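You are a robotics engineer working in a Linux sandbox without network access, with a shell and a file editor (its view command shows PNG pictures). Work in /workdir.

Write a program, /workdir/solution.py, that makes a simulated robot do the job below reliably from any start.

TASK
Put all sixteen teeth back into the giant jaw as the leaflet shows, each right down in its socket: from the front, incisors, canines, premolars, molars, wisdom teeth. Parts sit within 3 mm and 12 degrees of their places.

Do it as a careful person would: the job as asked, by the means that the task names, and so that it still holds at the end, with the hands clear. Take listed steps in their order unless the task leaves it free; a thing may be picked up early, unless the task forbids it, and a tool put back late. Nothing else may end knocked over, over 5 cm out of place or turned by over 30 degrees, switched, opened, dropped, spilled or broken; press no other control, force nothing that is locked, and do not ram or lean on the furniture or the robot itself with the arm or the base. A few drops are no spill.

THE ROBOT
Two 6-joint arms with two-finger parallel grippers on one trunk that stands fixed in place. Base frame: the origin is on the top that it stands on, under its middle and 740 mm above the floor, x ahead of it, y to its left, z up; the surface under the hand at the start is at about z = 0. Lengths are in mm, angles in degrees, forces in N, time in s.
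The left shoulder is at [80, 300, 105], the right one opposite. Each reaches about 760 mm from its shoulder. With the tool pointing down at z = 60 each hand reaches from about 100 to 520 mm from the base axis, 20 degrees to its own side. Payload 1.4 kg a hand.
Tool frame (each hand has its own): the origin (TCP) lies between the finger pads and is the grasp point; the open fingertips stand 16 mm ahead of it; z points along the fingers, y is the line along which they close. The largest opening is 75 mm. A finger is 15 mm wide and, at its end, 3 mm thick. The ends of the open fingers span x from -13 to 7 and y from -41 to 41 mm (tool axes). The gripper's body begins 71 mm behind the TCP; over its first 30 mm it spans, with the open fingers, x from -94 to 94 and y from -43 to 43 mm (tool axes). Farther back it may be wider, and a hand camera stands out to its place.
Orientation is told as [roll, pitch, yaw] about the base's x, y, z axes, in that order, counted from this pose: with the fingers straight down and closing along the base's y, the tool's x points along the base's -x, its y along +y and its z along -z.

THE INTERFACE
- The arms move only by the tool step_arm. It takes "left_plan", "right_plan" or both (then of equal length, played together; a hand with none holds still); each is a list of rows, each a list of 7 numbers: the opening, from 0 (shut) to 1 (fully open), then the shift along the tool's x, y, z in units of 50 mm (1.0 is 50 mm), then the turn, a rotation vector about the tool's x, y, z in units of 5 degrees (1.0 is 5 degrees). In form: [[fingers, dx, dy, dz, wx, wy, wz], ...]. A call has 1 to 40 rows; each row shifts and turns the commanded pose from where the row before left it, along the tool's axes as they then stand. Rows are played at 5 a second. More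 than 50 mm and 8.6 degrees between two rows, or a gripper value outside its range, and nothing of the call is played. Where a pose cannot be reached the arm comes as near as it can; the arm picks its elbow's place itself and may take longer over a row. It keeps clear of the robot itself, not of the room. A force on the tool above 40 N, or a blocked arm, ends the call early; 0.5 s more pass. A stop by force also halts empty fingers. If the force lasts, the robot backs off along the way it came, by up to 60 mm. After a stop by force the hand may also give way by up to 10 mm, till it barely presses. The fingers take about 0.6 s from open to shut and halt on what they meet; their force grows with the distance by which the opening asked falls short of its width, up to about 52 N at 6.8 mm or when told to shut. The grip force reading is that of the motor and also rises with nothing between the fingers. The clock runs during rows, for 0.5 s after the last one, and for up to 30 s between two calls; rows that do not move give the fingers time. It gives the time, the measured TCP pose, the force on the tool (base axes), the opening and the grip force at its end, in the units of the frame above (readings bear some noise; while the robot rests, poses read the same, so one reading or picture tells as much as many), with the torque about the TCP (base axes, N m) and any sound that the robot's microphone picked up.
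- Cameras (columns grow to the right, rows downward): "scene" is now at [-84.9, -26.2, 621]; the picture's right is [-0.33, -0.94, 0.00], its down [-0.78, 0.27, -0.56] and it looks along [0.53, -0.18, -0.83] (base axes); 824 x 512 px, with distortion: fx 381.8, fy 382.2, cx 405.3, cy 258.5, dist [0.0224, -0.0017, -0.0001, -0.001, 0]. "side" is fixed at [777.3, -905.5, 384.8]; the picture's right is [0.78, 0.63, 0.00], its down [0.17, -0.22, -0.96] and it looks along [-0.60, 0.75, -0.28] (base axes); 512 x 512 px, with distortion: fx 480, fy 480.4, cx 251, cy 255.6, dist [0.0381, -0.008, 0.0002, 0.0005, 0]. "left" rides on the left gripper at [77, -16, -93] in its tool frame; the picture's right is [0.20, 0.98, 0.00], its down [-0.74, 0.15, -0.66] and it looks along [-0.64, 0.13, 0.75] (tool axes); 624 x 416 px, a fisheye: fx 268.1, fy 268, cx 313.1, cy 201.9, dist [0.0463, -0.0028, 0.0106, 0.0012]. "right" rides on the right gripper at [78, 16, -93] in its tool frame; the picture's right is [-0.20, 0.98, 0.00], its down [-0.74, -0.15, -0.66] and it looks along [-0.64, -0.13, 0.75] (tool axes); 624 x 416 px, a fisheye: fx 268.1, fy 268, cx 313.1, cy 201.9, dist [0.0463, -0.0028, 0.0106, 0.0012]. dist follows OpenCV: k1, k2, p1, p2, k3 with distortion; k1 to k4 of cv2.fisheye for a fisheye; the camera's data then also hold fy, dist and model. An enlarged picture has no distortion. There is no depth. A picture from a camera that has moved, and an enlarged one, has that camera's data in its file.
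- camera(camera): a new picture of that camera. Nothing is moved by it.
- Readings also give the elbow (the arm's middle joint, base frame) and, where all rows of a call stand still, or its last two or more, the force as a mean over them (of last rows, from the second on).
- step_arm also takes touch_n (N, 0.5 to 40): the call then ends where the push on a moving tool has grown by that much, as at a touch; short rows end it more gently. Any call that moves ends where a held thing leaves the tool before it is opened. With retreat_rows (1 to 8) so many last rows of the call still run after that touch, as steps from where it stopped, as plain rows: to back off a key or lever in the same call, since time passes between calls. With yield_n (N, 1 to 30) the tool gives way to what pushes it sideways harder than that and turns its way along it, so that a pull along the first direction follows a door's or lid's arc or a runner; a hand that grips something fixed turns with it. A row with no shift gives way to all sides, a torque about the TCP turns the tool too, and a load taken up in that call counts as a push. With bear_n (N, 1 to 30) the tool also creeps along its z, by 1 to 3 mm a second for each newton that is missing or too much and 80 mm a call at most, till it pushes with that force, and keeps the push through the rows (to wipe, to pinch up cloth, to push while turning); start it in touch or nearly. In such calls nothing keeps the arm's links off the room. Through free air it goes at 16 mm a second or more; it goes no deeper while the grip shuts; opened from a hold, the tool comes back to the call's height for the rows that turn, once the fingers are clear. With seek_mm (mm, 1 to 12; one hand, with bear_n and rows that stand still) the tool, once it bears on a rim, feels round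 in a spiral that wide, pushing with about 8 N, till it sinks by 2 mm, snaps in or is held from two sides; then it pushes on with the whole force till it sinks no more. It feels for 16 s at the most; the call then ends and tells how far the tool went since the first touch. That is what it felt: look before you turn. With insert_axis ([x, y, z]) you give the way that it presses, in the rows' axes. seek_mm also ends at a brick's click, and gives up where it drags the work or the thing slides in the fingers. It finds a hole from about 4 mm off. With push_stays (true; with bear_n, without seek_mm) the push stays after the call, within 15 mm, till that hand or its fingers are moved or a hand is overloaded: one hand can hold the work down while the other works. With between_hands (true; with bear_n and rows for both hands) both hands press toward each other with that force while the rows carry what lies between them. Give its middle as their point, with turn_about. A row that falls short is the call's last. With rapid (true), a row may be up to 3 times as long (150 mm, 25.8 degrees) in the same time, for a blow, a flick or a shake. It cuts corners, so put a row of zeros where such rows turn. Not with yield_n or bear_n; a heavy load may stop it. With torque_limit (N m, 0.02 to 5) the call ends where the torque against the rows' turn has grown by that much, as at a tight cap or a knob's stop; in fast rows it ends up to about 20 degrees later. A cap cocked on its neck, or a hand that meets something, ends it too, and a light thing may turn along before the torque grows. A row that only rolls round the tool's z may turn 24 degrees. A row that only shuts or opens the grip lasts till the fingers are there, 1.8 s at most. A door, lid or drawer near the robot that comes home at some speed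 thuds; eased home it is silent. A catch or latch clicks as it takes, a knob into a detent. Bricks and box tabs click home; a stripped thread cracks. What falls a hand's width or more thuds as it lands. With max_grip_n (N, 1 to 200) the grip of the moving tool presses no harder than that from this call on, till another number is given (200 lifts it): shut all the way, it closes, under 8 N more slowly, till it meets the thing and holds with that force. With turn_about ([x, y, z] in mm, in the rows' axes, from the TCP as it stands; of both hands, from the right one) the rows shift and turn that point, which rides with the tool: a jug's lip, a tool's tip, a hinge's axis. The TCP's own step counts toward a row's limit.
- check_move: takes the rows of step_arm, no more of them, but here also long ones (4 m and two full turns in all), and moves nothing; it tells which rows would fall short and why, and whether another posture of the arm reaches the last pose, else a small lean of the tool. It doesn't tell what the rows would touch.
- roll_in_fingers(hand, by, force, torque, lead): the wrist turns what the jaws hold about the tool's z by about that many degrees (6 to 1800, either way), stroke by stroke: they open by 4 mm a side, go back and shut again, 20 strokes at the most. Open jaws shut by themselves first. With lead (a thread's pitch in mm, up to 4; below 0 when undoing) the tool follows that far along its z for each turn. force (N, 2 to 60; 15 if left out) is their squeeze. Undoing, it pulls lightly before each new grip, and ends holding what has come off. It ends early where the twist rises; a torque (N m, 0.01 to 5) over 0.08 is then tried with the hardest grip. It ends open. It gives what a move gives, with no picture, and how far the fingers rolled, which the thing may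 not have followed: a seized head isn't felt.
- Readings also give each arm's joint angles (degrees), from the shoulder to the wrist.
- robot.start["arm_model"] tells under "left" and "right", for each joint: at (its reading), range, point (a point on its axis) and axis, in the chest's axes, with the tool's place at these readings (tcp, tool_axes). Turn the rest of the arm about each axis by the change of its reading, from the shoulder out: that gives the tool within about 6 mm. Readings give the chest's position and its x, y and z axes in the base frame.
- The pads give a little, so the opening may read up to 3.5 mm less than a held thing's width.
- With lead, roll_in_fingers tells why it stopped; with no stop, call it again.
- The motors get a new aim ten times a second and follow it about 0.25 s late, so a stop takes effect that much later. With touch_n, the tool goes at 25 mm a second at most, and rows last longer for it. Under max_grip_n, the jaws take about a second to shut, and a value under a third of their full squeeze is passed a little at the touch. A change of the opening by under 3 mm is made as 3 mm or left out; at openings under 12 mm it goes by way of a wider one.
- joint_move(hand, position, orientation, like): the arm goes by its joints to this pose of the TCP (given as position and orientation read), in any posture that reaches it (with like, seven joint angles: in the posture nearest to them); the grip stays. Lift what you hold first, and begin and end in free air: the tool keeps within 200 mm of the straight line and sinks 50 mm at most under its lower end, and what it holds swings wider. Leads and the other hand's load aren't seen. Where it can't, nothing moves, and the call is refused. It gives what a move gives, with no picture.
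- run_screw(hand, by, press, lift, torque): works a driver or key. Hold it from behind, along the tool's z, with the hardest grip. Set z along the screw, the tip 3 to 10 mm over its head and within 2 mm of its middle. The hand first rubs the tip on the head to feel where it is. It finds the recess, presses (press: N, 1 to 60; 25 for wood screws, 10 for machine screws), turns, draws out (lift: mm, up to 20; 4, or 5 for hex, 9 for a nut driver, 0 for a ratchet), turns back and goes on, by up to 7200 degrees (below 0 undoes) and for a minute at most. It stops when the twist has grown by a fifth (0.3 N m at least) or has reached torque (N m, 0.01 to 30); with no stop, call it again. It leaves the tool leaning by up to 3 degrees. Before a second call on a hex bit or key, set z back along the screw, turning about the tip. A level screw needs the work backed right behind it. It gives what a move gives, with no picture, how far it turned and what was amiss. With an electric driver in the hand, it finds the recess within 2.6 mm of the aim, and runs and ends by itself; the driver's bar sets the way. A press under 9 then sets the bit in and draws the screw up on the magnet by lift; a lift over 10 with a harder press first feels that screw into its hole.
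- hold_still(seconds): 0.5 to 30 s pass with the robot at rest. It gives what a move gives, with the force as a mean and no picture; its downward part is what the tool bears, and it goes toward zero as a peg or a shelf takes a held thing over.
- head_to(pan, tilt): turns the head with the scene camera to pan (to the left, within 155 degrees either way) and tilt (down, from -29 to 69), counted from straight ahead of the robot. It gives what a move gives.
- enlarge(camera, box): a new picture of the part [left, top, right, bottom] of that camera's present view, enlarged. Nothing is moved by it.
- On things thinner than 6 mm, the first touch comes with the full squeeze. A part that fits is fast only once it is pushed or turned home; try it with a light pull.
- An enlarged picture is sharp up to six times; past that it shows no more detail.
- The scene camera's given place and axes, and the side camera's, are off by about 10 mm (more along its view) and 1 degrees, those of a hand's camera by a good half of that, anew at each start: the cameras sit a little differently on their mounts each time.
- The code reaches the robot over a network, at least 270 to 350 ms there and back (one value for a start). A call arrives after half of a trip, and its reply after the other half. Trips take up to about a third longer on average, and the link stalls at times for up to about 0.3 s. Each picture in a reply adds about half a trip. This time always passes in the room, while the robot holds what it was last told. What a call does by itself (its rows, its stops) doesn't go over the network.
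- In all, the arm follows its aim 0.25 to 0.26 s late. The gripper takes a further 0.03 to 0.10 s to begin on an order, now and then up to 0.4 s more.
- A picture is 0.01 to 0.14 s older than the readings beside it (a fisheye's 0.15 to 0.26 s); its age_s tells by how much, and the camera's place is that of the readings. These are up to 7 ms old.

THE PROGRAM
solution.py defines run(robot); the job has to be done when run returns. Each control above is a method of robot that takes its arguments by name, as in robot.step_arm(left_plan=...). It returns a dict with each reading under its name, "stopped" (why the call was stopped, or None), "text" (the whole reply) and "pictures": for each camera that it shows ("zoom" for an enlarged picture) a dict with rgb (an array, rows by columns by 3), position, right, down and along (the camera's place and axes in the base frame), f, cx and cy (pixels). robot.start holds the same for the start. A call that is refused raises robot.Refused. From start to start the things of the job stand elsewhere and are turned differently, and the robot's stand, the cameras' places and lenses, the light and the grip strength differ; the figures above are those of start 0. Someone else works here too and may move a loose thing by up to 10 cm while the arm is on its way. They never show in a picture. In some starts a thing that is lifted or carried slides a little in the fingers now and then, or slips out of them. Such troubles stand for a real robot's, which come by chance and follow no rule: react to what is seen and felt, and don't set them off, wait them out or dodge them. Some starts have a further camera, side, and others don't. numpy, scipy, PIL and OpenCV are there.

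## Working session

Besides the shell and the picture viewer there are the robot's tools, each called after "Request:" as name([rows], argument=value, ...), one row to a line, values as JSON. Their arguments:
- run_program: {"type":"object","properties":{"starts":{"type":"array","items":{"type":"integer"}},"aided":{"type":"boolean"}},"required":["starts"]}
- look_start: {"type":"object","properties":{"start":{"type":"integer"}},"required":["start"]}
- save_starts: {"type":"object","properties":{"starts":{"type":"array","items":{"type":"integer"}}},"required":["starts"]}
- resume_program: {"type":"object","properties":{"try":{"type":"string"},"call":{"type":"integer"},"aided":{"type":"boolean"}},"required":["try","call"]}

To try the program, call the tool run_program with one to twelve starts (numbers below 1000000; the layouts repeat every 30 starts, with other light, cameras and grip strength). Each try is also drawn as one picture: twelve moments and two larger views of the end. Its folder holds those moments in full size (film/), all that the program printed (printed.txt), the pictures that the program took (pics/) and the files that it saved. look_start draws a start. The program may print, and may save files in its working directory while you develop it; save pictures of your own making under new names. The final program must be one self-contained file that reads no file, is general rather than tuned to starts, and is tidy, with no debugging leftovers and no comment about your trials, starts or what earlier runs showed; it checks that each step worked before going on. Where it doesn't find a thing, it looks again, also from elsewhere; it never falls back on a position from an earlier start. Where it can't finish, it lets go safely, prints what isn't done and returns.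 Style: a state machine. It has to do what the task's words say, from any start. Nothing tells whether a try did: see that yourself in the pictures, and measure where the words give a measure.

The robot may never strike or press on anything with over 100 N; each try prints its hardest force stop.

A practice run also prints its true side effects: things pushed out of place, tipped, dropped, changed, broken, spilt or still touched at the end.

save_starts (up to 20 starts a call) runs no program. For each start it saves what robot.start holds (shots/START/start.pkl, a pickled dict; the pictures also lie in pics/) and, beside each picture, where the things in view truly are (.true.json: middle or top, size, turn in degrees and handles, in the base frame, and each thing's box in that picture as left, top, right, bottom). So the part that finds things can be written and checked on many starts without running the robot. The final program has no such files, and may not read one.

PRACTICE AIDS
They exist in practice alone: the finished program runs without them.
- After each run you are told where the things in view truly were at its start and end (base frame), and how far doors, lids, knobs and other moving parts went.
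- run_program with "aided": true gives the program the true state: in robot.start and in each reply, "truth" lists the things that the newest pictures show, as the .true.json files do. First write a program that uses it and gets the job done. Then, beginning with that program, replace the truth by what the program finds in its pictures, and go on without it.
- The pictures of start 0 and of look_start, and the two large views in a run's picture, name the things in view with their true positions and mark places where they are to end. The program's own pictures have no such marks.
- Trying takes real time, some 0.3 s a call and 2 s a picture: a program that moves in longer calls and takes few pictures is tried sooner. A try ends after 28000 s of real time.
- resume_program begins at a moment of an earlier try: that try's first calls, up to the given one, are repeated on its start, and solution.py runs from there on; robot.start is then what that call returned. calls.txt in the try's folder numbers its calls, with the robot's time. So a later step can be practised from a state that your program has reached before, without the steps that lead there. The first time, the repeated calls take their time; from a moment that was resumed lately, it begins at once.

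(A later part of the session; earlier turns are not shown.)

```bash
cd /workdir/dev; cat src/h_job.py
```

```text
# ----------------------------------------------------------------------------------------- the job

WIDE_VIEW = (158, 5, 468, 315)
HELD_VIEW = (228, 75, 398, 245)
FINGER_VIEW = (183, 45, 443, 305)
HEAD_DIRECTIONS = ((-15, 58), (10, 58), (-40, 58))
SEARCH_GRID = box((190, 390), (-160, -20, -300, 120, -440, 260, -580), [0])
PARKING = {'left': placed(150, 480, 150, 40) @ DOWNWARD, 'right': placed(170, -590, 150, -50) @ DOWNWARD}
GRIP_FORCE = 25
TOUCH = 14
HEADROOM = 12.0
EMPTY_GRIP = 3.0
MOST_ATTEMPTS, MOST_FAILURES, MOST_ROUNDS, MOST_TROUBLES = 6, 6, 2, 40


class Trouble(Exception):
    """A step did not work out."""


class Job:
    """The state machine: each state is a method that does one step, checks it and names the next.

    survey, calibrate, register, then for each tooth choose, approach, grasp, carry, align, insert
    and check, and at last inspect and finish. A trouble leads to recover, and from there through
    replan while the tooth is in the fingers, or else through resurvey and search.
    """

    def __init__(self, robot):
        self.robot = robot
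        self.arms = [Arm(robot, 'right'), Arm(robot, 'left')]
        self.parked = set()
        self.jaw, self.racks, self.estimator = None, [], None
        self.tooth = self.socket = self.hop = self.held = None
        self.lost, self.attempts = {}, Counter()
        self.failed_sites, self.failed_poses = [], []
        self.rounds = self.troubles = 0

    def run(self):
        state = self.survey
        while state:
            try:
                state = state()
            except (Trouble, self.robot.Refused) as trouble:
                print('Trouble:', trouble)
                self.troubles += 1
                if state == self.finish:
                    break
                state = self.recover if self.estimator and self.troubles < MOST_TROUBLES else self.finish

    def holders(self):
        return [self.jaw, *self.racks]

    def teeth(self):
        return [tooth for holder in self.holders() for tooth in holder.teeth()]

    def relief(self, without=None):
        return Relief(self.holders(), without)

    def planner(self, tooth, socket):
        return Planner(self.estimator, self.arms, tooth, socket, self.failed_poses)

    def lose(self, tooth, pose):
        tooth.lift()
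        self.lost[tooth] = pose[:3, 3]

    # Moving

    def park(self, arm):
        if arm not in self.parked:
            spot = PARKING[arm.name]
            if arm.move(raised(arm.aim, max(spot[2, 3] - arm.pose[2, 3], 0)), spot) or not arm.aim_known:
                arm.jump(spot)
            if apart(arm.pose, spot)[0] < 40:
                self.parked.add(arm)

    def travel(self, arm, goal):
        """Takes the tool, with what it holds, over all teeth to a true pose."""
        for other in self.arms:
            if other is not arm:
                self.park(other)
        self.parked.discard(arm)
        load = box([0], [0], [18]) if self.held is None else apply(self.held, self.tooth.kind.points)
        relief, hand = self.relief(), hand_points(arm.opening)
        start = self.estimator.tool(arm)
        for height in range(40, 200, 8):
            ends = [raised(pose, max(height - apply(pose, load)[:, 2].min(), 0)) for pose in (start, goal)]
            way = [ends[0]] + arm.chain.line(*ends, 15)
            if all(relief.gap(apply(pose, box((-12, 0, 12), (-12, 0, 12), [0])[:, None] + load[::7]).reshape(-1, 3)) > HEADROOM
                   and relief.gap(apply(pose, hand)) > 3 for pose in way):
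                break
        up, over, down = (self.estimator.reading(arm, pose) for pose in (*ends, goal))
        stopped = arm.move(up, over, down) if arm.aim_known else arm.move(up, over) or 'aim unknown'
        if stopped:
            arm.set_fingers(arm.opening, rows=5)
        if stopped and (self.held is None or self.holding()):
            stopped = arm.jump(arm.chain.within_reach(raised(over, 10))) or arm.move(down)
        if stopped:
            raise Trouble(f'the {arm.name} arm was stopped on its way: {stopped}')

    def glide(self, arm, goal, **options):
        return arm.glide(self.estimator.reading(arm, goal), **options)

    def rise(self, arm, height, reach):
        self.glide(arm, raised(self.estimator.tool(arm), height), tries=0, reach=reach)

    def hover(self, arm, spot, swing=0):
        """Takes the open hand to where its camera looks down on a spot, clear of the leaflet and the robot."""
        arm.opening, relief = FULL_OPENING, self.relief()
        for ahead in sorted(range(-300, 150, 15), key=abs):
            pose = placed(spot[0] + ahead, spot[1], 125, arm.chain.bearing(spot) + swing, -10) @ DOWNWARD
            if relief.gap(apply(pose, hand_points(FULL_OPENING))) > HEADROOM and arm.chain.body_gap(pose) > 35:
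                break
        self.travel(arm, pose)

    def seat(self):
        return self.hop.site.holder.pose @ self.hop.seat

    def over_seat(self, height):
        """The tool's pose at which the held tooth is so high over its seat."""
        return raised(self.seat(), height) @ inverse(self.held)

    def carried_pose(self):
        return self.estimator.tool(self.hop.arm) @ self.held

    def off_seat(self):
        """How far the held tooth is beside its seat, how high over it, and how far tipped from it."""
        pose = self.carried_pose()
        shift = (pose - self.seat())[:3, 3]
        return np.linalg.norm(shift[:2]), shift[2], tilt(inverse(self.seat()) @ pose)

    def headroom(self):
        """How high over its seat the tooth must be let go, for the hand to touch nothing."""
        hand = hand_points(grip_width(self.tooth.kind, self.hop.grip) + RELEASE_OPENING)
        return np.clip(1 - self.relief().gap(apply(self.seat() @ self.hop.grip, hand)), 0.5, LONGEST_DROP)

    def let_go(self):
        """Opens the fingers and lifts them clear; a tooth that they held counts as lost."""
        arm = self.hop.arm
        if self.held is not None:
            self.lose(self.tooth, self.carried_pose())
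        self.held = None
        arm.ease()
        arm.set_fingers(max(arm.width + RELEASE_OPENING, arm.opening), rows=4)
        self.rise(arm, 35, reach=40)

    def put_down(self):
        """Lowers the held tooth onto whatever is under it."""
        gap = self.relief().gap(apply(self.carried_pose(), self.tooth.kind.points))
        self.glide(self.hop.arm, raised(self.estimator.tool(self.hop.arm), min(1 - gap, 0)), touch_n=TOUCH, tries=0)

    # Seeing and feeling

    def holding(self):
        return self.held is not None and self.hop.arm.width > EMPTY_GRIP

    def scenes(self):
        """The head camera's pictures in one direction after another, with the arms out of the way."""
        for arm in self.arms:
            self.park(arm)
        for pan, dip in (self.robot.start['head pan, tilt'], *HEAD_DIRECTIONS):
            self.robot.head_to(pan=pan, tilt=dip)
            yield Picture(self.robot.camera(camera='scene')['pictures']['scene'])

    def enlarged(self, scene, pose):
        corners = apply(pose, box((-120, 120), (-125, 125), [0]))
        return Picture(self.robot.enlarge(camera='scene', box=view_box(scene, corners))['pictures']['zoom'])

    def find_again(self, holder):
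        """Finds a holder with the head camera, even if it was moved: the picture and the camera's pose."""
        for scene in self.scenes():
            for guess in [holder.surveyed] + (jaw_places if holder is self.jaw else rack_places)(scene):
                if apart(guess, holder.surveyed)[0] < 150:
                    picture = self.enlarged(scene, guess)
                    found, pose = fit_holder(picture, holder, guess)
                    if found.support > 0.5:
                        self.estimator.relocate(holder, pose)
                        return picture, holder.pose @ inverse(found.pose)
        return None, None

    def camera(self, arm):
        return self.estimator.tool(arm) @ arm.mount

    def hand_parts(self, arm):
        """The fingers and what they hold, in the camera's frame."""
        behind, before = arm.fingers()
        load = [] if self.held is None else moved(self.held, self.tooth.parts(inverse(arm.mount) @ self.held))
        return moved(inverse(arm.mount), behind + load + before)

    def locate(self, arm, picture, holder, without=None):
        """Corrects the arm's estimate by what the picture shows of a holder; tells whether it could."""
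        for doubt in (0, 5):
            expected = view, covariance, _ = self.estimator.expect(arm, holder, doubt)
            found = match(picture, view, covariance, lambda view: holder.parts(view, without), self.hand_parts(arm))
            change = untwist(inverse(view) @ found.pose)
            if found.seen.sum() < 40 or found.support > 0.7 and change @ np.linalg.solve(covariance, change) < 20:
                break
        if found.support < 0.55 or found.found.sum() < 40:
            return False
        self.estimator.learn(arm, holder, expected, found)
        return True

    def teeth_before(self, camera, tooth, pose):
        """The other teeth's crowns that are nearer to a camera than this one, in the camera's frame."""
        reach = np.linalg.norm((pose - camera)[:2, 3])
        return [Part(apply(inverse(camera) @ in_base(other), other.kind.crown), None, 0) for other in self.teeth()
                if other is not tooth and np.linalg.norm((in_base(other) - camera)[:2, 3]) < reach]

    def see_resting(self, picture, camera, tooth, shift, turn, cover=()):
        """Renews the pose of a tooth that is not in the fingers; tells whether it was there."""
        cover = self.teeth_before(camera, tooth, in_base(tooth)) + list(cover)
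        view = inverse(camera) @ in_base(tooth)
        if tooth.site:
            found = fit_crown(picture, view, tooth.kind, np.array(shift), np.array(turn), cover)
        else:
            found = match(picture, view, spread(2.5, np.array([4, 4, 10])), tooth.parts, cover)
        if found.support < 0.45 or found.found.sum() < 10:
            return False
        if found.support < 0.75 and picture.whiteness(found.pose, tooth.kind.crown, cover) < 0.75:
            return False
        tooth.pose = inverse(tooth.holder.pose) @ camera @ found.pose
        return True

    def see_held(self, picture, plays=HELD_PLAYS):
        """Renews the pose of the tooth in the fingers; tells whether it was there."""
        arm, tooth = self.hop.arm, self.tooth
        behind, before = arm.fingers()
        tool = inverse(arm.mount)
        cover = self.teeth_before(self.camera(arm), tooth, self.carried_pose()) + moved(tool, before)
        found = fit_held(picture, tool, tooth, self.held, plays, covers(behind), cover)
        if found.support < 0.55:
            return False
        self.held = arm.mount @ found.pose
        return True

    def stray_roots(self, picture, camera, cover=()):
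        known = [Part(apply(inverse(camera) @ in_base(tooth), tooth.kind.points), None, 0)
                 for tooth in self.teeth() if not tooth.standing()]
        return root_patches(picture, camera, self.relief(), known + list(cover))

    def hiding_places(self, last_seen):
        """Where to look for a tooth: where it was, where the head camera sees a root, then all over."""
        yield last_seen, 0
        scene = next(self.scenes())
        pictures = [self.enlarged(scene, placed(*point)) for point in SEARCH_GRID]
        correction, spots = self.jaw.pose @ inverse(self.jaw.surveyed), []
        for picture in pictures:
            for spot, _ in self.stray_roots(picture, correction @ picture.pose):
                if all(np.linalg.norm(spot - other) > 40 for other in spots):
                    spots.append(spot)
        for spot in sorted(spots, key=lambda spot: np.linalg.norm(spot - last_seen))[:4] + [last_seen]:
            yield from ((spot, swing) for swing in (-45, 45))
        yield from ((spot, 0) for spot in sorted(SEARCH_GRID, key=lambda spot: np.linalg.norm(spot - last_seen)))

    def look_for(self, tooth, spot, swing):
        """Looks down on a spot with the handier arm; tells whether the tooth lies or stands there."""
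        arm = min(self.arms, key=lambda arm: abs(np.linalg.norm(spot - arm.chain.points[0]) - 300))
        self.hover(arm, spot, swing)
        picture = arm.look(WIDE_VIEW)
        self.locate(arm, picture, nearest(self.holders(), spot))
        camera, cover = self.camera(arm), self.hand_parts(arm)
        for place, patch in self.stray_roots(picture, camera, cover)[:3]:
            quality, view = fit_loose(picture, camera, tooth, place, patch, cover)
            if quality > 0.4:
                tooth.come_to_rest(self.holders(), camera, view)
                return True
        sites = [site for holder in self.holders() for site in holder.sites if not site.tooth]
        for site in sorted(sites, key=lambda site: np.linalg.norm((in_base(site)[:3, 3] - spot)[:2]))[:6]:
            tooth.put(site, site.pose)
            slant = 2 if site.suits(tooth.kind) else 8
            if self.see_resting(picture, camera, tooth, (slant / 3, slant / 3, 3), (slant, slant, 2 * slant), cover):
                return True
            tooth.lift()
        return False

    # States

    def survey(self):
        """Finds the jaw, the racks and the teeth with the head camera."""
        for scene in self.scenes():
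            for guess in jaw_places(scene):
                self.jaw = self.jaw or survey_jaw(self.enlarged(scene, guess), guess)
            for guess in rack_places(scene):
                fresh = all(apart(guess, rack.pose)[0] > 130 for rack in self.racks)
                if fresh and sum(len(rack.teeth()) for rack in self.racks) < 2 * len(ARCH):
                    self.racks += filter(None, [survey_rack(self.enlarged(scene, guess), guess)])
            if self.jaw and len(self.teeth()) >= 2 * len(ARCH):
                break
        if not self.jaw or not self.racks:
            raise Trouble('the jaw or the racks were not found')
        return self.calibrate

    def calibrate(self):
        """Finds where each camera sits on its hand, from the fingers that it sees."""
        for arm in self.arms:
            arm.set_fingers(FULL_OPENING)
            for swing in (30, -30, 0):
                picture = arm.look(FINGER_VIEW)
                told = inverse(arm.told_mount)
                found = match(picture, told, carried(spread(5.5, 0.4), told), lambda view: sum(arm.fingers(), []))
                if found.support > 0.5:
                    break
                arm.move(PARKING[arm.name] @ placed(yaw=swing))
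            else:
                raise Trouble(f'the {arm.name} fingers were not recognised')
            arm.mount = inverse(found.pose)
        self.estimator = Estimator(self.arms, self.holders())
        return self.register

    def register(self):
        """Finds how far each arm's readings are off, by looking at the holders within its reach."""
        for arm, holder in itertools.product(self.arms[::-1], self.holders()):
            if np.linalg.norm(holder.pose[:2, 3] - arm.chain.points[0, :2]) < 400:
                for swing in (0, -50, 50):
                    self.hover(arm, holder.pose[:3, 3], swing)
                    self.locate(arm, arm.look(WIDE_VIEW), holder)
        return self.choose

    def choose(self):
        """Takes the frontmost socket that lacks its tooth and finds a tooth and a way for it.

        A tooth that has gone astray comes first, then one from the socket's own side.
        """
        self.hop, self.failed_sites = None, []
        if self.lost:
            return self.search
        for socket in (site for site in self.jaw.sites if not site.done()):
            offers = []
            for tooth in [socket.tooth] if socket.tooth else self.teeth():
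                if tooth.kind is socket.kind and not tooth.seated() and self.attempts[tooth, socket] < MOST_ATTEMPTS:
                    cost, hop = self.planner(tooth, socket).first_hop(tooth)
                    across = apply(inverse(self.jaw.pose), in_base(tooth)[:3, 3])[1] * socket.pose[1, 3] < 0
                    if hop:
                        offers.append((tooth.standing() and tooth.holder is not self.jaw, cost + 1.5 * across, tooth, hop))
                    else:
                        self.attempts[tooth, socket] = MOST_ATTEMPTS
            if offers:
                self.socket, (*_, self.tooth, self.hop) = socket, min(offers, key=lambda offer: offer[:2])
                self.attempts[self.tooth, socket] += 1
                return self.approach
        return self.inspect if self.attempts and self.rounds < MOST_ROUNDS else self.finish

    def approach(self):
        """Brings the open fingers down round the tooth."""
        arm, tooth = self.hop.arm, self.tooth
        arm.opening, planned = self.hop.opening, resting_pose(tooth)
        self.travel(arm, raised(planned @ self.hop.grip, tooth.kind.height + 6))
        for height in (12, 0):
            picture = arm.look(WIDE_VIEW)
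            if not self.locate(arm, picture, tooth.holder) and tooth.standing():
                raise Trouble(f'the place of the {tooth.kind.name} was not recognised')
            if not self.see_resting(picture, self.camera(arm), tooth, (1, 1, 0.5), (1, 1, 3), self.hand_parts(arm)):
                self.lose(tooth, in_base(tooth))
                raise Trouble(f'the {tooth.kind.name} was not in its place')
            now = resting_pose(tooth)
            turn = spin(UP * unspin(now[:3, :3] @ planned[:3, :3].T))
            goal = frame(turn @ planned[:3, :3], now[:3, 3]) @ self.hop.grip
            if self.glide(arm, raised(goal, height), touch_n=TOUCH, tries=0 if height else 3, reach=9 if height else 12):
                self.glide(arm, raised(goal, height), touch_n=TOUCH, tries=1)
        if apart(self.estimator.tool(arm), goal)[0] > 4:
            self.lose(tooth, in_base(tooth))
            raise Trouble(f'the fingers did not get round the {tooth.kind.name}')
        return self.grasp if self.hop.site else self.rake

    def rake(self):
        """Pushes a tooth that cannot be gripped out of its cramped place."""
        arm = self.hop.arm
        self.glide(arm, self.hop.seat @ self.estimator.tool(arm), touch_n=TOUCH, tries=0)
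        self.lose(self.tooth, self.estimator.tool(arm) @ inverse(self.hop.grip))
        self.let_go()
        return self.choose

    def grasp(self):
        """Shuts the fingers and lifts the tooth straight up."""
        arm, tooth = self.hop.arm, self.tooth
        arm.ease()
        arm.set_fingers(0, rows=7, max_grip_n=GRIP_FORCE)
        self.held = inverse(self.estimator.tool(arm)) @ in_base(tooth)
        self.held[1, 3] -= apply(self.held, [0, 0, tooth.kind.waist])[1]
        if not -7 < arm.width - grip_width(tooth.kind, inverse(self.held)) < 5:
            self.let_go()
            raise Trouble(f'the {tooth.kind.name} was not gripped')
        standing = tooth.standing()
        tooth.lift()
        self.rise(arm, ROOT + 6, reach=18)
        if not self.holding() or not self.see_held(arm.look(HELD_VIEW), HELD_PLAYS[1:] if standing else ROLLED_PLAYS):
            raise Trouble(f'the {tooth.kind.name} did not come along')
        return self.carry if standing else self.replan

    def replan(self):
        """Finds the best place for the tooth as it truly lies in the fingers, but none that failed twice."""
        arm, grip = self.hop.arm, inverse(self.held)
        shunned = tuple(site for site in self.failed_sites if self.failed_sites.count(site) > 1)
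        _, site, seat = self.planner(self.tooth, self.socket).end(arm, grip, 3, shunned)
        self.hop = self.hop._replace(grip=grip, site=site or self.hop.site, seat=seat if site else self.hop.seat)
        return self.carry

    def carry(self):
        """Takes the tooth over its place."""
        tallest = max([0] + [tooth.kind.height for tooth in self.teeth() if apart(in_base(tooth), self.seat())[0] < 45])
        self.travel(self.hop.arm, self.over_seat(ROOT + tallest + HEADROOM))
        if not self.holding():
            raise Trouble(f'the {self.tooth.kind.name} was lost on the way')
        return self.lay if isinstance(self.hop.site, Bed) else self.align

    def lay(self):
        """Lays the tooth on the table, to be gripped anew."""
        self.glide(self.hop.arm, self.over_seat(self.headroom()), touch_n=TOUCH, tries=1)
        self.let_go()
        return self.choose

    def align(self):
        """Brings the root's tip just over the mouth of the site."""
        arm = self.hop.arm
        for _ in range(6):
            picture = arm.look(WIDE_VIEW)
            if not self.holding() or not self.see_held(picture):
                raise Trouble(f'the {self.tooth.kind.name} was not seen in the fingers')
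            if not near(inverse(self.held), self.hop.grip, 6, 10):
                return self.replan
            located = self.locate(arm, picture, self.hop.site.holder)
            beside, over, tipped = self.off_seat()
            if located and ROOT - 3 < over < ROOT + 8 and beside < 2 and tipped < 2.5:
                return self.insert
            if beside > 3:
                self.glide(arm, self.over_seat(max(over, ROOT + 4)), tries=0)
            self.glide(arm, self.over_seat(ROOT + 4), touch_n=TOUCH, tries=0, reach=16)
        raise Trouble(f'the {self.tooth.kind.name} could not be brought over its place')

    def insert(self):
        """Lowers the tooth to its seat and lets go."""
        arm, site, tooth = self.hop.arm, self.hop.site, self.tooth
        for height, options in ((13, dict(tolerance=0.7)), (self.headroom(), dict(tries=1))):
            if self.glide(arm, self.over_seat(height), touch_n=TOUCH, reach=6, **options):
                self.glide(arm, self.over_seat(height), touch_n=TOUCH, reach=6, tries=0)
        arm.ease()
        if self.holding() and self.off_seat()[1] > 14:
            raise Trouble(f'the {tooth.kind.name} did not go in')
        self.held = None
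        tooth.put(site, site.pose)
        arm.set_fingers(max(grip_width(tooth.kind, self.hop.grip), arm.width) + RELEASE_OPENING, rows=4)
        self.rise(arm, tooth.kind.height + 4, reach=40)
        return self.check

    def check(self):
        """Sees whether the tooth sits right down; choose takes it up again if it does not."""
        arm, tooth = self.hop.arm, self.tooth
        picture = arm.look(WIDE_VIEW)
        self.locate(arm, picture, tooth.holder, without=tooth)
        if not self.see_resting(picture, self.camera(arm), tooth, (0.7, 0.7, 4), (1.5, 1.5, 3), self.hand_parts(arm)):
            self.lose(tooth, in_base(tooth))
        return self.choose

    def recover(self):
        """Goes on with a tooth that is still in the fingers; otherwise frees the hand."""
        if self.holding():
            self.failed_sites.append(self.hop.site)
            self.failed_poses.append((self.hop.arm, self.seat() @ self.hop.grip))
            if len(self.failed_sites) < MOST_FAILURES:
                self.rise(self.hop.arm, max(ROOT + 20 - self.off_seat()[1], 0), reach=16)
                if self.holding():
                    self.see_held(self.hop.arm.look(HELD_VIEW), ROLLED_PLAYS)
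                    return self.replan
            else:
                self.put_down()
        if self.hop:
            if self.held is None:
                self.failed_poses.append((self.hop.arm, resting_pose(self.tooth) @ self.hop.grip))
            self.let_go()
        return self.choose if self.lost and self.attempts[self.tooth, self.socket] < 2 else self.resurvey

    def resurvey(self):
        """Sees whether the jaw and the racks are still where they were."""
        for holder in self.holders():
            self.find_again(holder)
        return self.choose

    def search(self):
        """Looks for a lost tooth at one place after another."""
        tooth, last_seen = self.lost.popitem()
        for spot, swing in self.hiding_places(last_seen):
            try:
                if self.look_for(tooth, spot, swing):
                    return self.choose
            except Trouble as trouble:
                print('Trouble:', trouble)
        print(f'The {tooth.kind.name} was not found.')
        return self.choose

    def inspect(self):
        """Looks over the whole jaw; a tooth that is missing or in doubt is taken up again."""
        self.rounds += 1
        self.attempts.clear()
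        for kind in (Counter(site.kind for site in self.jaw.sites) - Counter(tooth.kind for tooth in self.teeth())).elements():
            self.lose(Tooth(kind), self.jaw.pose)
        picture, camera = self.find_again(self.jaw)
        unseen = [tooth for tooth in self.teeth() if picture and tooth.seated()
                  and not self.see_resting(picture, camera, tooth, (0.5, 0.5, 3), (1.5, 1.5, 2))]
        for tooth in self.teeth():
            if tooth in unseen or not tooth.seated():
                self.lose(tooth, in_base(tooth))
        return self.choose

    def finish(self):
        """Frees and parks the hands and tells what is not done."""
        missing = [site.kind.name for site in self.jaw.sites if not site.done()] if self.jaw else ['all teeth']
        print('Not done: ' + ', '.join(missing) if missing else 'All sixteen teeth sit in the jaw.')
        if self.holding():
            self.put_down()
        if self.hop:
            self.let_go()
        for arm in self.arms:
            self.park(arm)
        return None


def run(robot):
    Job(robot).run()
```

```bash
cd /workdir/dev; cat src/e_arm.py src/g_plan.py
```

```text
# -------------------------------------------------------------------------------------------- arms

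ELBOW, LEAST_BEND = 2, 18 * DEG
FOOT_RADIUS, FOOT_HEIGHT = 60.0, 40.0
TRUNK_MIDDLE, TRUNK_RADIUS = (-100, 0), 152.0
LARGEST_OFFSET = np.r_[9, 9, 12, np.full(3, 2 * DEG)]


class Chain:
    """The joints of an arm; angles are in rad."""

    def __init__(self, model, chest):
        self.used = [i for i, axis in enumerate(model['axis']) if np.any(axis)]
        self.rest = np.array(model['at'])[self.used] * DEG
        self.low, self.high = np.array(model['range'])[self.used].T * DEG
        self.low[ELBOW] = LEAST_BEND
        self.points = apply(chest, model['point'])[self.used]
        self.axes = np.array(model['axis'])[self.used] @ chest[:3, :3].T
        self.axes /= np.linalg.norm(self.axes, axis=1, keepdims=True)
        self.tool = chest @ frame(Rotation.from_matrix(np.array(model['tool_axes']).T).as_matrix(), model['tcp'])

    def links(self, angles):
        poses = [np.eye(4)]
        for axis, point, angle in zip(self.axes, self.points, angles - self.rest):
            turn = spin(axis * angle)
            poses.append(poses[-1] @ frame(turn, point - turn @ point))
        return np.array(poses)

    def forward(self, angles):
        return self.links(angles)[-1] @ self.tool

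    def bearing(self, position):
        way = position - self.points[0]
        return np.arctan2(way[1], way[0]) / DEG

    def roll(self, pose):
        """How far, in degrees, the wrist is rolled from the arm's own direction."""
        return (self.bearing(pose[:3, 3]) - heading(pose) + 180) % 360 - 180

    def solve(self, goal, margin=0.0, lever=200):
        """The joint angles that come nearest to a pose within the ranges less a margin, and whether they reach it."""
        low, high = self.low + margin * DEG, self.high - margin * DEG
        sense = np.sign(self.axes[0, 2]) * DEG
        angles = np.clip([sense * self.bearing(goal[:3, 3]), 0.4, 1.5, 1.1, np.pi / 2, sense * self.roll(goal)], low, high)
        scale = np.array([1, 1, 1, lever, lever, lever])
        for _ in range(30):
            links = self.links(angles)
            pose = links[-1] @ self.tool
            error = np.r_[goal[:3, 3] - pose[:3, 3], unspin(goal[:3, :3] @ pose[:3, :3].T)]
            axes = np.einsum('nij,nj->ni', links[:-1, :3, :3], self.axes)
            points = np.einsum('nij,nj->ni', links[:-1, :3, :3], self.points) + links[:-1, :3, 3]
            slopes, free = np.hstack([np.cross(axes, pose[:3, 3] - points), axes]) * scale, np.ones((6, 1))
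            for _ in range(2):
                step = np.linalg.solve((slopes * free) @ (slopes * free).T + 9 * np.eye(6), slopes * free @ (scale * error))
                free[((angles <= low) & (step < 0)) | ((angles >= high) & (step > 0))] = 0
            angles = np.clip(angles + step * min(1, 0.4 / (np.abs(step).max() + 1e-9)), low, high)
            if np.abs(step).max() < 1e-3:
                break
        return angles, np.linalg.norm(error[:3]) < 1 and np.linalg.norm(error[3:]) < 0.3 * DEG

    def room(self, pose):
        """How many degrees the tightest joint has left at this pose."""
        angles, reached = self.solve(pose, margin=-5)
        return np.minimum(angles - self.low, self.high - angles).min() / DEG if reached else -5

    def body_gap(self, pose):
        """About how far the hand is from the arm's own foot, and the forearm from the robot's trunk."""
        links = self.links(self.solve(pose)[0])
        elbow, *wrist = (apply(link, point) for link, point in zip(links[ELBOW:], self.points[ELBOW:]))
        forearm = np.vstack([np.linspace(elbow, wrist[0], 8), *wrist])
        hand = apply(pose, hand_points(FULL_OPENING / 2)) - self.points[0]
        hand[:, 2] = np.maximum(hand[:, 2] - FOOT_HEIGHT, 0)
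        return min(np.linalg.norm(hand, axis=1).min() - FOOT_RADIUS,
                   np.linalg.norm(forearm[:, :2] - TRUNK_MIDDLE, axis=1).min() - TRUNK_RADIUS)

    def within_reach(self, pose):
        """The pose, with the hand tipped or rolled as far as the joints need it."""
        angles, reached = self.solve(pose, margin=2.5, lever=30)
        return pose if reached else self.forward(angles)

    def between(self, start, goal, share):
        """A pose on the straight way; the hand swings round by the side on which the wrist can follow."""
        first, last = (placed(yaw=-heading(pose))[:3, :3] @ pose[:3, :3] for pose in (start, goal))
        position = start[:3, 3] + share * (goal[:3, 3] - start[:3, 3])
        yaw = self.bearing(position) - self.roll(start) - share * (self.roll(goal) - self.roll(start))
        return frame(placed(yaw=yaw)[:3, :3] @ first @ spin(share * unspin(first.T @ last)), position)

    def line(self, start, goal, stride):
        shift, turn = apart(start, goal)
        turn = max(turn, abs(self.roll(goal) - self.roll(start)))
        count = int(max(shift / stride, turn / 6.5)) + 1
        return [self.between(start, goal, (k + 1) / count) for k in range(count)]


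class Arm:
    """Moves one arm. All its poses are as the motors read them, not as they truly are."""

    def __init__(self, robot, name):
        self.robot, self.name = robot, name
        start = robot.start
        self.chain = Chain(start['arm_model'][name], frame(np.array(start['chest axes']).T, start['chest position']))
        self.read(start)
        self.aim, self.aim_known, self.opening = self.pose, True, FULL_OPENING
        self.travelled = 0.0
        self.told_mount = self.mount = None

    def read(self, reply):
        turn = Rotation.from_euler('xyz', reply[self.name + '_orientation'], degrees=True).as_matrix()
        self.pose = frame(turn, reply[self.name + '_position']) @ DOWNWARD
        self.joints = reply[self.name + '_joint angles']
        self.angles = np.array(self.joints)[self.chain.used] * DEG
        self.width = reply[self.name + '_grip_width']

    def send(self, control, **arguments):
        """Makes one call that moves the arm; tells why it ended early, if it did."""
        before, reply = self.pose, control(**arguments)
        self.read(reply)
        self.travelled += np.dot(apart(before, self.pose), (1, 2.5))
        stopped = reply['stopped'] or next((key for key in reply if key.startswith(self.name + ' hand out of reach')), None)
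        if stopped:
            self.aim, self.aim_known = self.pose, False
        return stopped

    def play(self, aims, **options):
        """Sends the arm through the aims, a row for each."""
        rows = []
        for aim in aims:
            step = untwist(inverse(self.aim) @ aim)
            count = int(max(np.linalg.norm(step[:3]) / 45, np.linalg.norm(step[3:]) / DEG / 8)) + 1
            for left in range(count, 0, -1):
                step = untwist(inverse(self.aim) @ aim) / left
                rows.append([self.opening / FULL_OPENING, *(step[:3] / 50).tolist(), *(step[3:] / DEG / 5).tolist()])
                self.aim = self.aim @ twist(step)
        for first in range(0, len(rows), 40):
            stopped = self.send(self.robot.step_arm, **{self.name + '_plan': rows[first:first + 40]}, **options)
            if stopped:
                return stopped
        return None

    def jump(self, goal):
        """Goes to the goal by the joints; this also ends any doubt about the commanded pose."""
        orientation = Rotation.from_matrix((goal @ DOWNWARD)[:3, :3]).as_euler('xyz', degrees=True)
        self.aim, self.aim_known = goal, True
        try:
            return self.send(self.robot.joint_move, hand=self.name, position=goal[:3, 3].tolist(),
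                             orientation=orientation.tolist(), like=list(self.joints))
        except self.robot.Refused as refusal:
            self.aim, self.aim_known = self.pose, False
            return str(refusal)

    def path(self, *goals, stride=28):
        """Aims on straight lines through the goals, all within reach."""
        return [self.chain.within_reach(aim) for start, goal in zip((self.aim,) + goals, goals)
                for aim in self.chain.line(start, goal, stride)]

    def move(self, *goals, stride=28, **options):
        aims = self.path(*goals, stride=stride)
        return self.play(aims + aims[-1:], **options)

    def glide(self, goal, reach=9.0, tolerance=0.9, tries=3, **options):
        """Goes straight to the goal in short calls, each making up for the soft joints' error so far."""
        offset = np.r_[self.aim[:3, 3] - self.pose[:3, 3], unspin(self.aim[:3, :3] @ self.pose[:3, :3].T)]
        for point in self.chain.line(self.pose, goal, reach)[:-1] + [goal] * (tries + 1):
            offset = np.clip(offset, -LARGEST_OFFSET, LARGEST_OFFSET)
            stopped = self.move(frame(spin(offset[3:]) @ point[:3, :3], point[:3, 3] + offset[:3]), stride=4, **options)
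            if stopped:
                return stopped
            error = np.r_[point[:3, 3] - self.pose[:3, 3], unspin(point[:3, :3] @ self.pose[:3, :3].T)]
            offset += error * [0.8, 0.8, 0.7, 0.5, 0.5, 0.5]
            if point is goal and np.linalg.norm(error[:3]) < tolerance:
                break
        return None

    def ease(self):
        """Takes back most of any push, so that the hand does not spring when it lets go."""
        lag = self.pose[:3, 3] - self.aim[:3, 3]
        if np.linalg.norm(lag) > 5.5:
            self.move(frame(self.aim[:3, :3], self.pose[:3, 3] - lag * 3 / np.linalg.norm(lag)), stride=4)

    def set_fingers(self, opening, rows=3, **options):
        self.opening = float(np.clip(opening, 0, FULL_OPENING))
        return self.play([self.aim] * rows, **options)

    def look(self, view):
        """A picture from the hand's camera; its place also renews the arm's reading."""
        picture = Picture(self.robot.enlarge(camera=self.name, box=list(view))['pictures']['zoom'])
        if self.told_mount is None:
            self.told_mount = inverse(self.pose) @ picture.pose
        self.pose = picture.pose @ inverse(self.told_mount)
        return picture

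    def fingers(self):
        """The fingers' pieces in the tool's frame: those behind a held tooth, and those before it."""
        behind, before = [], []
        for side in (-1, 1):
            pieces = [Part(points, 'finger', 0.15) for points in finger_pieces(self.width, side)]
            (before if side * (self.told_mount if self.mount is None else self.mount)[1, 3] > self.width / 2
             else behind).extend(pieces)
        return behind, before


class Estimator:
    """A Kalman filter for the errors of the arms' readings and of the holders' surveyed poses.

    An arm's errors are an offset of each joint, an offset of the tool, and a passing one that
    fades as the arm moves on.
    """

    ARM = np.r_[np.full(6, 2 * DEG), np.full(3, 2.0), np.full(3, 1.2 * DEG)]
    PASSING = np.r_[np.full(3, 1.0), np.full(3, 0.3 * DEG)]
    HOLDER = np.r_[5, 5, 1.0, 0.3 * DEG, 0.3 * DEG, 1.2 * DEG]
    SHARED_SHIFT = 14.0

    def __init__(self, arms, holders):
        self.holders, self.slots, deviations = holders, {}, []
        for owner in [*arms, *holders]:
            mine = np.r_[self.ARM, self.PASSING] if owner in arms else self.HOLDER
            self.slots[owner] = len(deviations) + np.arange(len(mine))
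            deviations.extend(mine)
        self.state, self.covariance = np.zeros(len(deviations)), np.diag(np.square(deviations))
        for axis in (0, 1):
            shared = [self.slots[holder][axis] for holder in holders]
            self.covariance[np.ix_(shared, shared)] += self.SHARED_SHIFT ** 2

    def true_pose(self, arm, pose, angles, state=None):
        errors = (self.state if state is None else state)[self.slots[arm]]
        bend = arm.chain.forward(angles + errors[:6]) @ inverse(arm.chain.forward(angles))
        return bend @ pose @ twist(errors[6:12] + errors[12:])

    def tool(self, arm):
        return self.true_pose(arm, arm.pose, arm.angles)

    def reading(self, arm, goal):
        """What the arm will read when its tool is truly at the goal."""
        pose = goal
        for _ in range(3):
            pose = pose @ inverse(self.true_pose(arm, pose, arm.chain.solve(pose)[0])) @ goal
        return pose

    def holder_pose(self, holder, state):
        errors = state[self.slots[holder]]
        return frame(spin(errors[3:]) @ holder.surveyed[:3, :3], holder.surveyed[:3, 3] + errors[:3])

    def relocate(self, holder, pose):
        """Takes note of where the head camera now sees a holder."""
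        if not near(holder.surveyed, pose, 4, 2):
            holder.surveyed = pose
            holder.pose = self.holder_pose(holder, self.state)
            self.covariance[self.slots[holder], self.slots[holder]] += self.HOLDER ** 2

    def view(self, arm, holder, state):
        return inverse(self.true_pose(arm, arm.pose, arm.angles, state) @ arm.mount) @ self.holder_pose(holder, state)

    def expect(self, arm, holder, doubt=0.0):
        """The holder's pose as the hand's camera should see it, its covariance, and its slopes."""
        passing, kept = self.slots[arm][12:], np.exp(-arm.travelled / 250 - 0.03)
        arm.travelled = 0.0
        self.state[passing] *= kept
        self.covariance[passing] *= kept
        self.covariance[:, passing] *= kept
        self.covariance[passing, passing] += (1 - kept ** 2 + doubt ** 2) * self.PASSING ** 2
        view = self.view(arm, holder, self.state)
        slopes = jacobian(lambda state: untwist(inverse(view) @ self.view(arm, holder, state)), self.state)
        return view, slopes @ self.covariance @ slopes.T, slopes

    def learn(self, arm, holder, expected, found):
        _, covariance, slopes = expected
        gain = self.covariance @ slopes.T @ np.linalg.inv(covariance)
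        for _ in range(3):
            self.state = self.state + gain @ untwist(inverse(self.view(arm, holder, self.state)) @ found.pose)
        self.covariance = self.covariance - gain @ (covariance - found.covariance) @ gain.T
        for other in self.holders:
            other.pose = self.holder_pose(other, self.state)


# ---------------------------------------------------------------------------------------- planning

TIP_GAP = 2.0
SPARE_OPENING = 16.0
RELEASE_OPENING = 9.0
RAKE_OPENING = 8.0
LONGEST_DROP = 8.0
NO_WAY = 30.0

# One carry: the arm, the tool's pose in the tooth's frame, the fingers' opening round the tooth,
# the site or bed that the tooth goes to, and its pose there. A hop with no site is a stroke that
# only pushes the tooth; seat is then the tool's shift.
Hop = namedtuple('Hop', 'arm grip opening site seat')


def standing_grips(kind):
    """Grips across the crown, with the fingertips just over its foot: cost, pose and opening."""
    for turn, lean in itertools.product((0, 180), (-10, -15, -5, 0, -20, -25)):
        grip = placed(yaw=turn, pitch=lean) @ DOWNWARD
        pad = apply(grip, [0, 0, 12])
        lowest = apply(grip, box(FINGER[0][1:3], [0], [FINGER[0][0]]))[:, 2].min()
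        grip = placed(-pad[0], -pad[1], TIP_GAP - lowest) @ grip
        yield 1 + ((lean + 10) / 16) ** 2, grip, grip_width(kind, grip) + SPARE_OPENING


def loose_grips(kind, pose, cramped):
    """Grips on the crown or the root of a tooth at any pose, closing about level: cost, pose and opening.

    For a cramped place there are also grips that are off the middle, askew, or with the very fingertips.
    """
    pinches = {kind.waist: 0.0, -7: 1.5, **({kind.waist + 6: 1.5, -15: 3.0} if cramped else {})}
    fits = [(0.0, PADS, SPARE_OPENING), (1.2, PADS, 7.0), (2.5, PADS + 2.5, 5.0)][:2 + cramped]
    skews = (0, -15, 15) if cramped else (0,)
    level = np.arctan2(pose[2, 1], pose[2, 0]) / DEG
    for turn in level + np.arange(0, 360, 15):
        ahead, across, along = (pose @ placed(yaw=turn))[2, :3]
        if abs(across) > 0.3:
            continue
        for pinch, lean, skew, (cost, depth, spare) in itertools.product(pinches, (0, -15, 15, -30, 28, 35), skews, fits):
            grip = placed(z=pinch, yaw=turn, pitch=np.arctan2(ahead, along) / DEG + lean) @ DOWNWARD @ placed(z=-depth, yaw=skew)
            if pinch > 0 or not len(between_fingers(grip, kind.crown)):
                width = grip_width(kind, grip)
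                cost += 1 + pinches[pinch] + abs(lean) / 70 + abs(skew) / 8 + 4 * abs(across) + 0.1 * max(width - kind.size.min(), 0)
                yield cost, grip, round(width + spare)


def resting_pose(place):
    """Where a tooth rests, in the base frame; a standing one counts as quite upright."""
    if isinstance(place, Tooth) and place.standing():
        return place.holder.pose @ placed(*place.pose[:2, 3], max(place.pose[2, 3], 0), heading(place.pose))
    return in_base(place)


class Planner:
    """Finds the cheapest chain of carries from where a tooth is to its socket.

    The chain runs down three stages: a bed on the table, where a fallen tooth is laid handily; a
    hole of a rack, where it stands for another hand or grip; and the socket. Most teeth need only
    the last. It keeps away from the poses listed in failed, each with its arm.
    """

    def __init__(self, estimator, arms, tooth, socket, failed=()):
        self.estimator, self.arms, self.kind, self.failed = estimator, arms, tooth.kind, failed
        self.relief = Relief(estimator.holders, tooth)
        holes = [site for holder in estimator.holders if holder is not socket.holder
                 for site in holder.free_sites() if site.suits(tooth.kind)]
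        holes.sort(key=lambda site: apart(in_base(site), in_base(socket))[0])
        self.stages = [socket], holes, list(self.beds())
        self.ends, self.onward = {}, {}

    def beds(self):
        for point in box((190, 150), (0, 70, -70, 140, -140), [0]):
            holder = nearest(self.estimator.holders, point)
            spot = np.r_[apply(inverse(holder.pose), point)[:2], -holder.HEIGHT]
            if self.relief.gap(apply(holder.pose, spot + box(range(-40, 41, 8), range(-40, 41, 8), [5]))) > 0:
                yield from (Bed(holder, placed(*spot, yaw), self.kind) for yaw in range(0, 360, 45))

    def strain(self, arm, tool, opening, drop=0.0):
        """How awkward a pose of the hand is: without end where it hits something or is out of reach."""
        if np.linalg.norm(tool[:2, 3] - arm.chain.points[0, :2]) > 600 or abs(arm.chain.roll(tool)) > 150 or tilt(tool) < 125:
            return np.inf
        short = max(0.5 - self.relief.gap(apply(tool, hand_points(opening))), 0)
        if short > drop:
            return np.inf
        reading = self.estimator.reading(arm, tool)
        room, gap = min(arm.chain.room(reading), arm.chain.room(raised(reading, ROOT + 8))), arm.chain.body_gap(reading)
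        if room < (3 if drop else 4) or gap < 0:
            return np.inf
        failures = sum(other is arm and near(tool, pose, 25, 25) for other, pose in self.failed)
        return 0.15 * (max(10 - room, 0) + short) + max(40 - gap, 0) ** 2 / 80 + 4 * failures

    def release_strain(self, arm, grip, site, seat):
        return self.strain(arm, site.holder.pose @ seat @ grip, grip_width(self.kind, grip) + RELEASE_OPENING, LONGEST_DROP)

    def remainder(self, site, stage):
        """The cost of the carries that follow one to this place."""
        if site not in self.onward:
            self.onward[site] = self.route(site, stage)[0] + (stage == 1 and site.kind is not self.kind) if stage else 0.0
        return self.onward[site]

    def end(self, arm, grip, stages, shunned=()):
        """The best place in the first so many stages for a tooth so gripped: cost, place and pose."""
        key = arm, grip.round(1).tobytes(), stages, shunned
        if key not in self.ends:
            best = np.inf, None, None
            for stage, sites in enumerate(self.stages[:stages]):
                for site in (site for site in sites if site not in shunned):
                    for cost, seat in site.seats(self.kind, grip):
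                        if cost + self.onward.get(site, 1.2 * stage) < best[0] - 0.1:
                            cost += self.release_strain(arm, grip, site, seat)
                            if cost + stage < best[0] and cost + self.remainder(site, stage) < best[0]:
                                best = cost + self.remainder(site, stage), site, seat
            self.ends[key] = best
        return self.ends[key]

    def route(self, place, stages):
        """The cost of the cheapest way from a place through the first so many stages, and its first hop."""
        pose, best = resting_pose(place), (NO_WAY, None)
        fallen = isinstance(place, Tooth) and not place.standing()
        grips = loose_grips(self.kind, place.pose, fallen) if fallen or isinstance(place, Bed) else standing_grips(self.kind)
        for (cost, grip, opening), arm in itertools.product(sorted(grips, key=lambda grip: grip[0]), self.arms):
            cost += 0.1 * self.arms.index(arm)
            if cost + 2 * (stages > 2) < best[0] and (fallen or self.end(arm, grip, stages)[0] + cost < best[0]):
                cost += self.strain(arm, pose @ grip, opening)
                more, site, seat = self.end(arm, grip, stages) if cost < best[0] else (np.inf, None, None)
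                if cost + more < best[0]:
                    best = cost + more, Hop(arm, grip, opening, site, seat)
        return best

    def stroke(self, tooth):
        """The best stroke of the fingertips that rakes a tooth out of a cramped place, and its cost."""
        points, best = apply(in_base(tooth), self.kind.points), (NO_WAY, None)
        hand = hand_points(RAKE_OPENING)
        for way, side, turn, lean in itertools.product(range(-180, 180, 12), (0, -4, 4, -8, 8), (0, -45, 45, -90, 90),
                                                       (0, -12, 12, -24, 24)):
            track = placed(*points.mean(axis=0)[:2], points[:, 2].min() + 3, way) @ placed(y=side)
            along = apply(inverse(track), points)[:, 0]
            start = track @ placed(x=along.max() + 12, yaw=turn, pitch=lean) @ DOWNWARD @ placed(z=-FINGER[0][0])
            moving = np.vstack([apply(start, hand), apply(track, [along.min(), 0, 12])])
            shifts = (-length * track[:3, 0] for length in range(0, 130, 10))
            clear = list(itertools.takewhile(lambda shift: self.relief.gap(moving + shift) > 0.5, shifts))
            for arm in self.arms if len(clear) > 3 else ():
                end, cost = placed(*clear[-1]), 18 - len(clear) / 2 + abs(side) / 4 + (abs(way) + abs(turn)) / 45
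                if cost < best[0]:
                    cost += self.strain(arm, start, RAKE_OPENING) + self.strain(arm, end @ start, RAKE_OPENING)
                if cost < best[0]:
                    best = cost, Hop(arm, inverse(in_base(tooth)) @ start, RAKE_OPENING, None, end)
        return best

    def first_hop(self, tooth):
        """What to do with a tooth next, and the cost of the whole way."""
        best = self.route(tooth, 2)
        if best[0] > 7 and not tooth.standing():
            best = self.route(tooth, 3)
        if best[0] > 14 and not tooth.site:
            best = min(best, self.stroke(tooth), key=lambda choice: choice[0])
        return best
```

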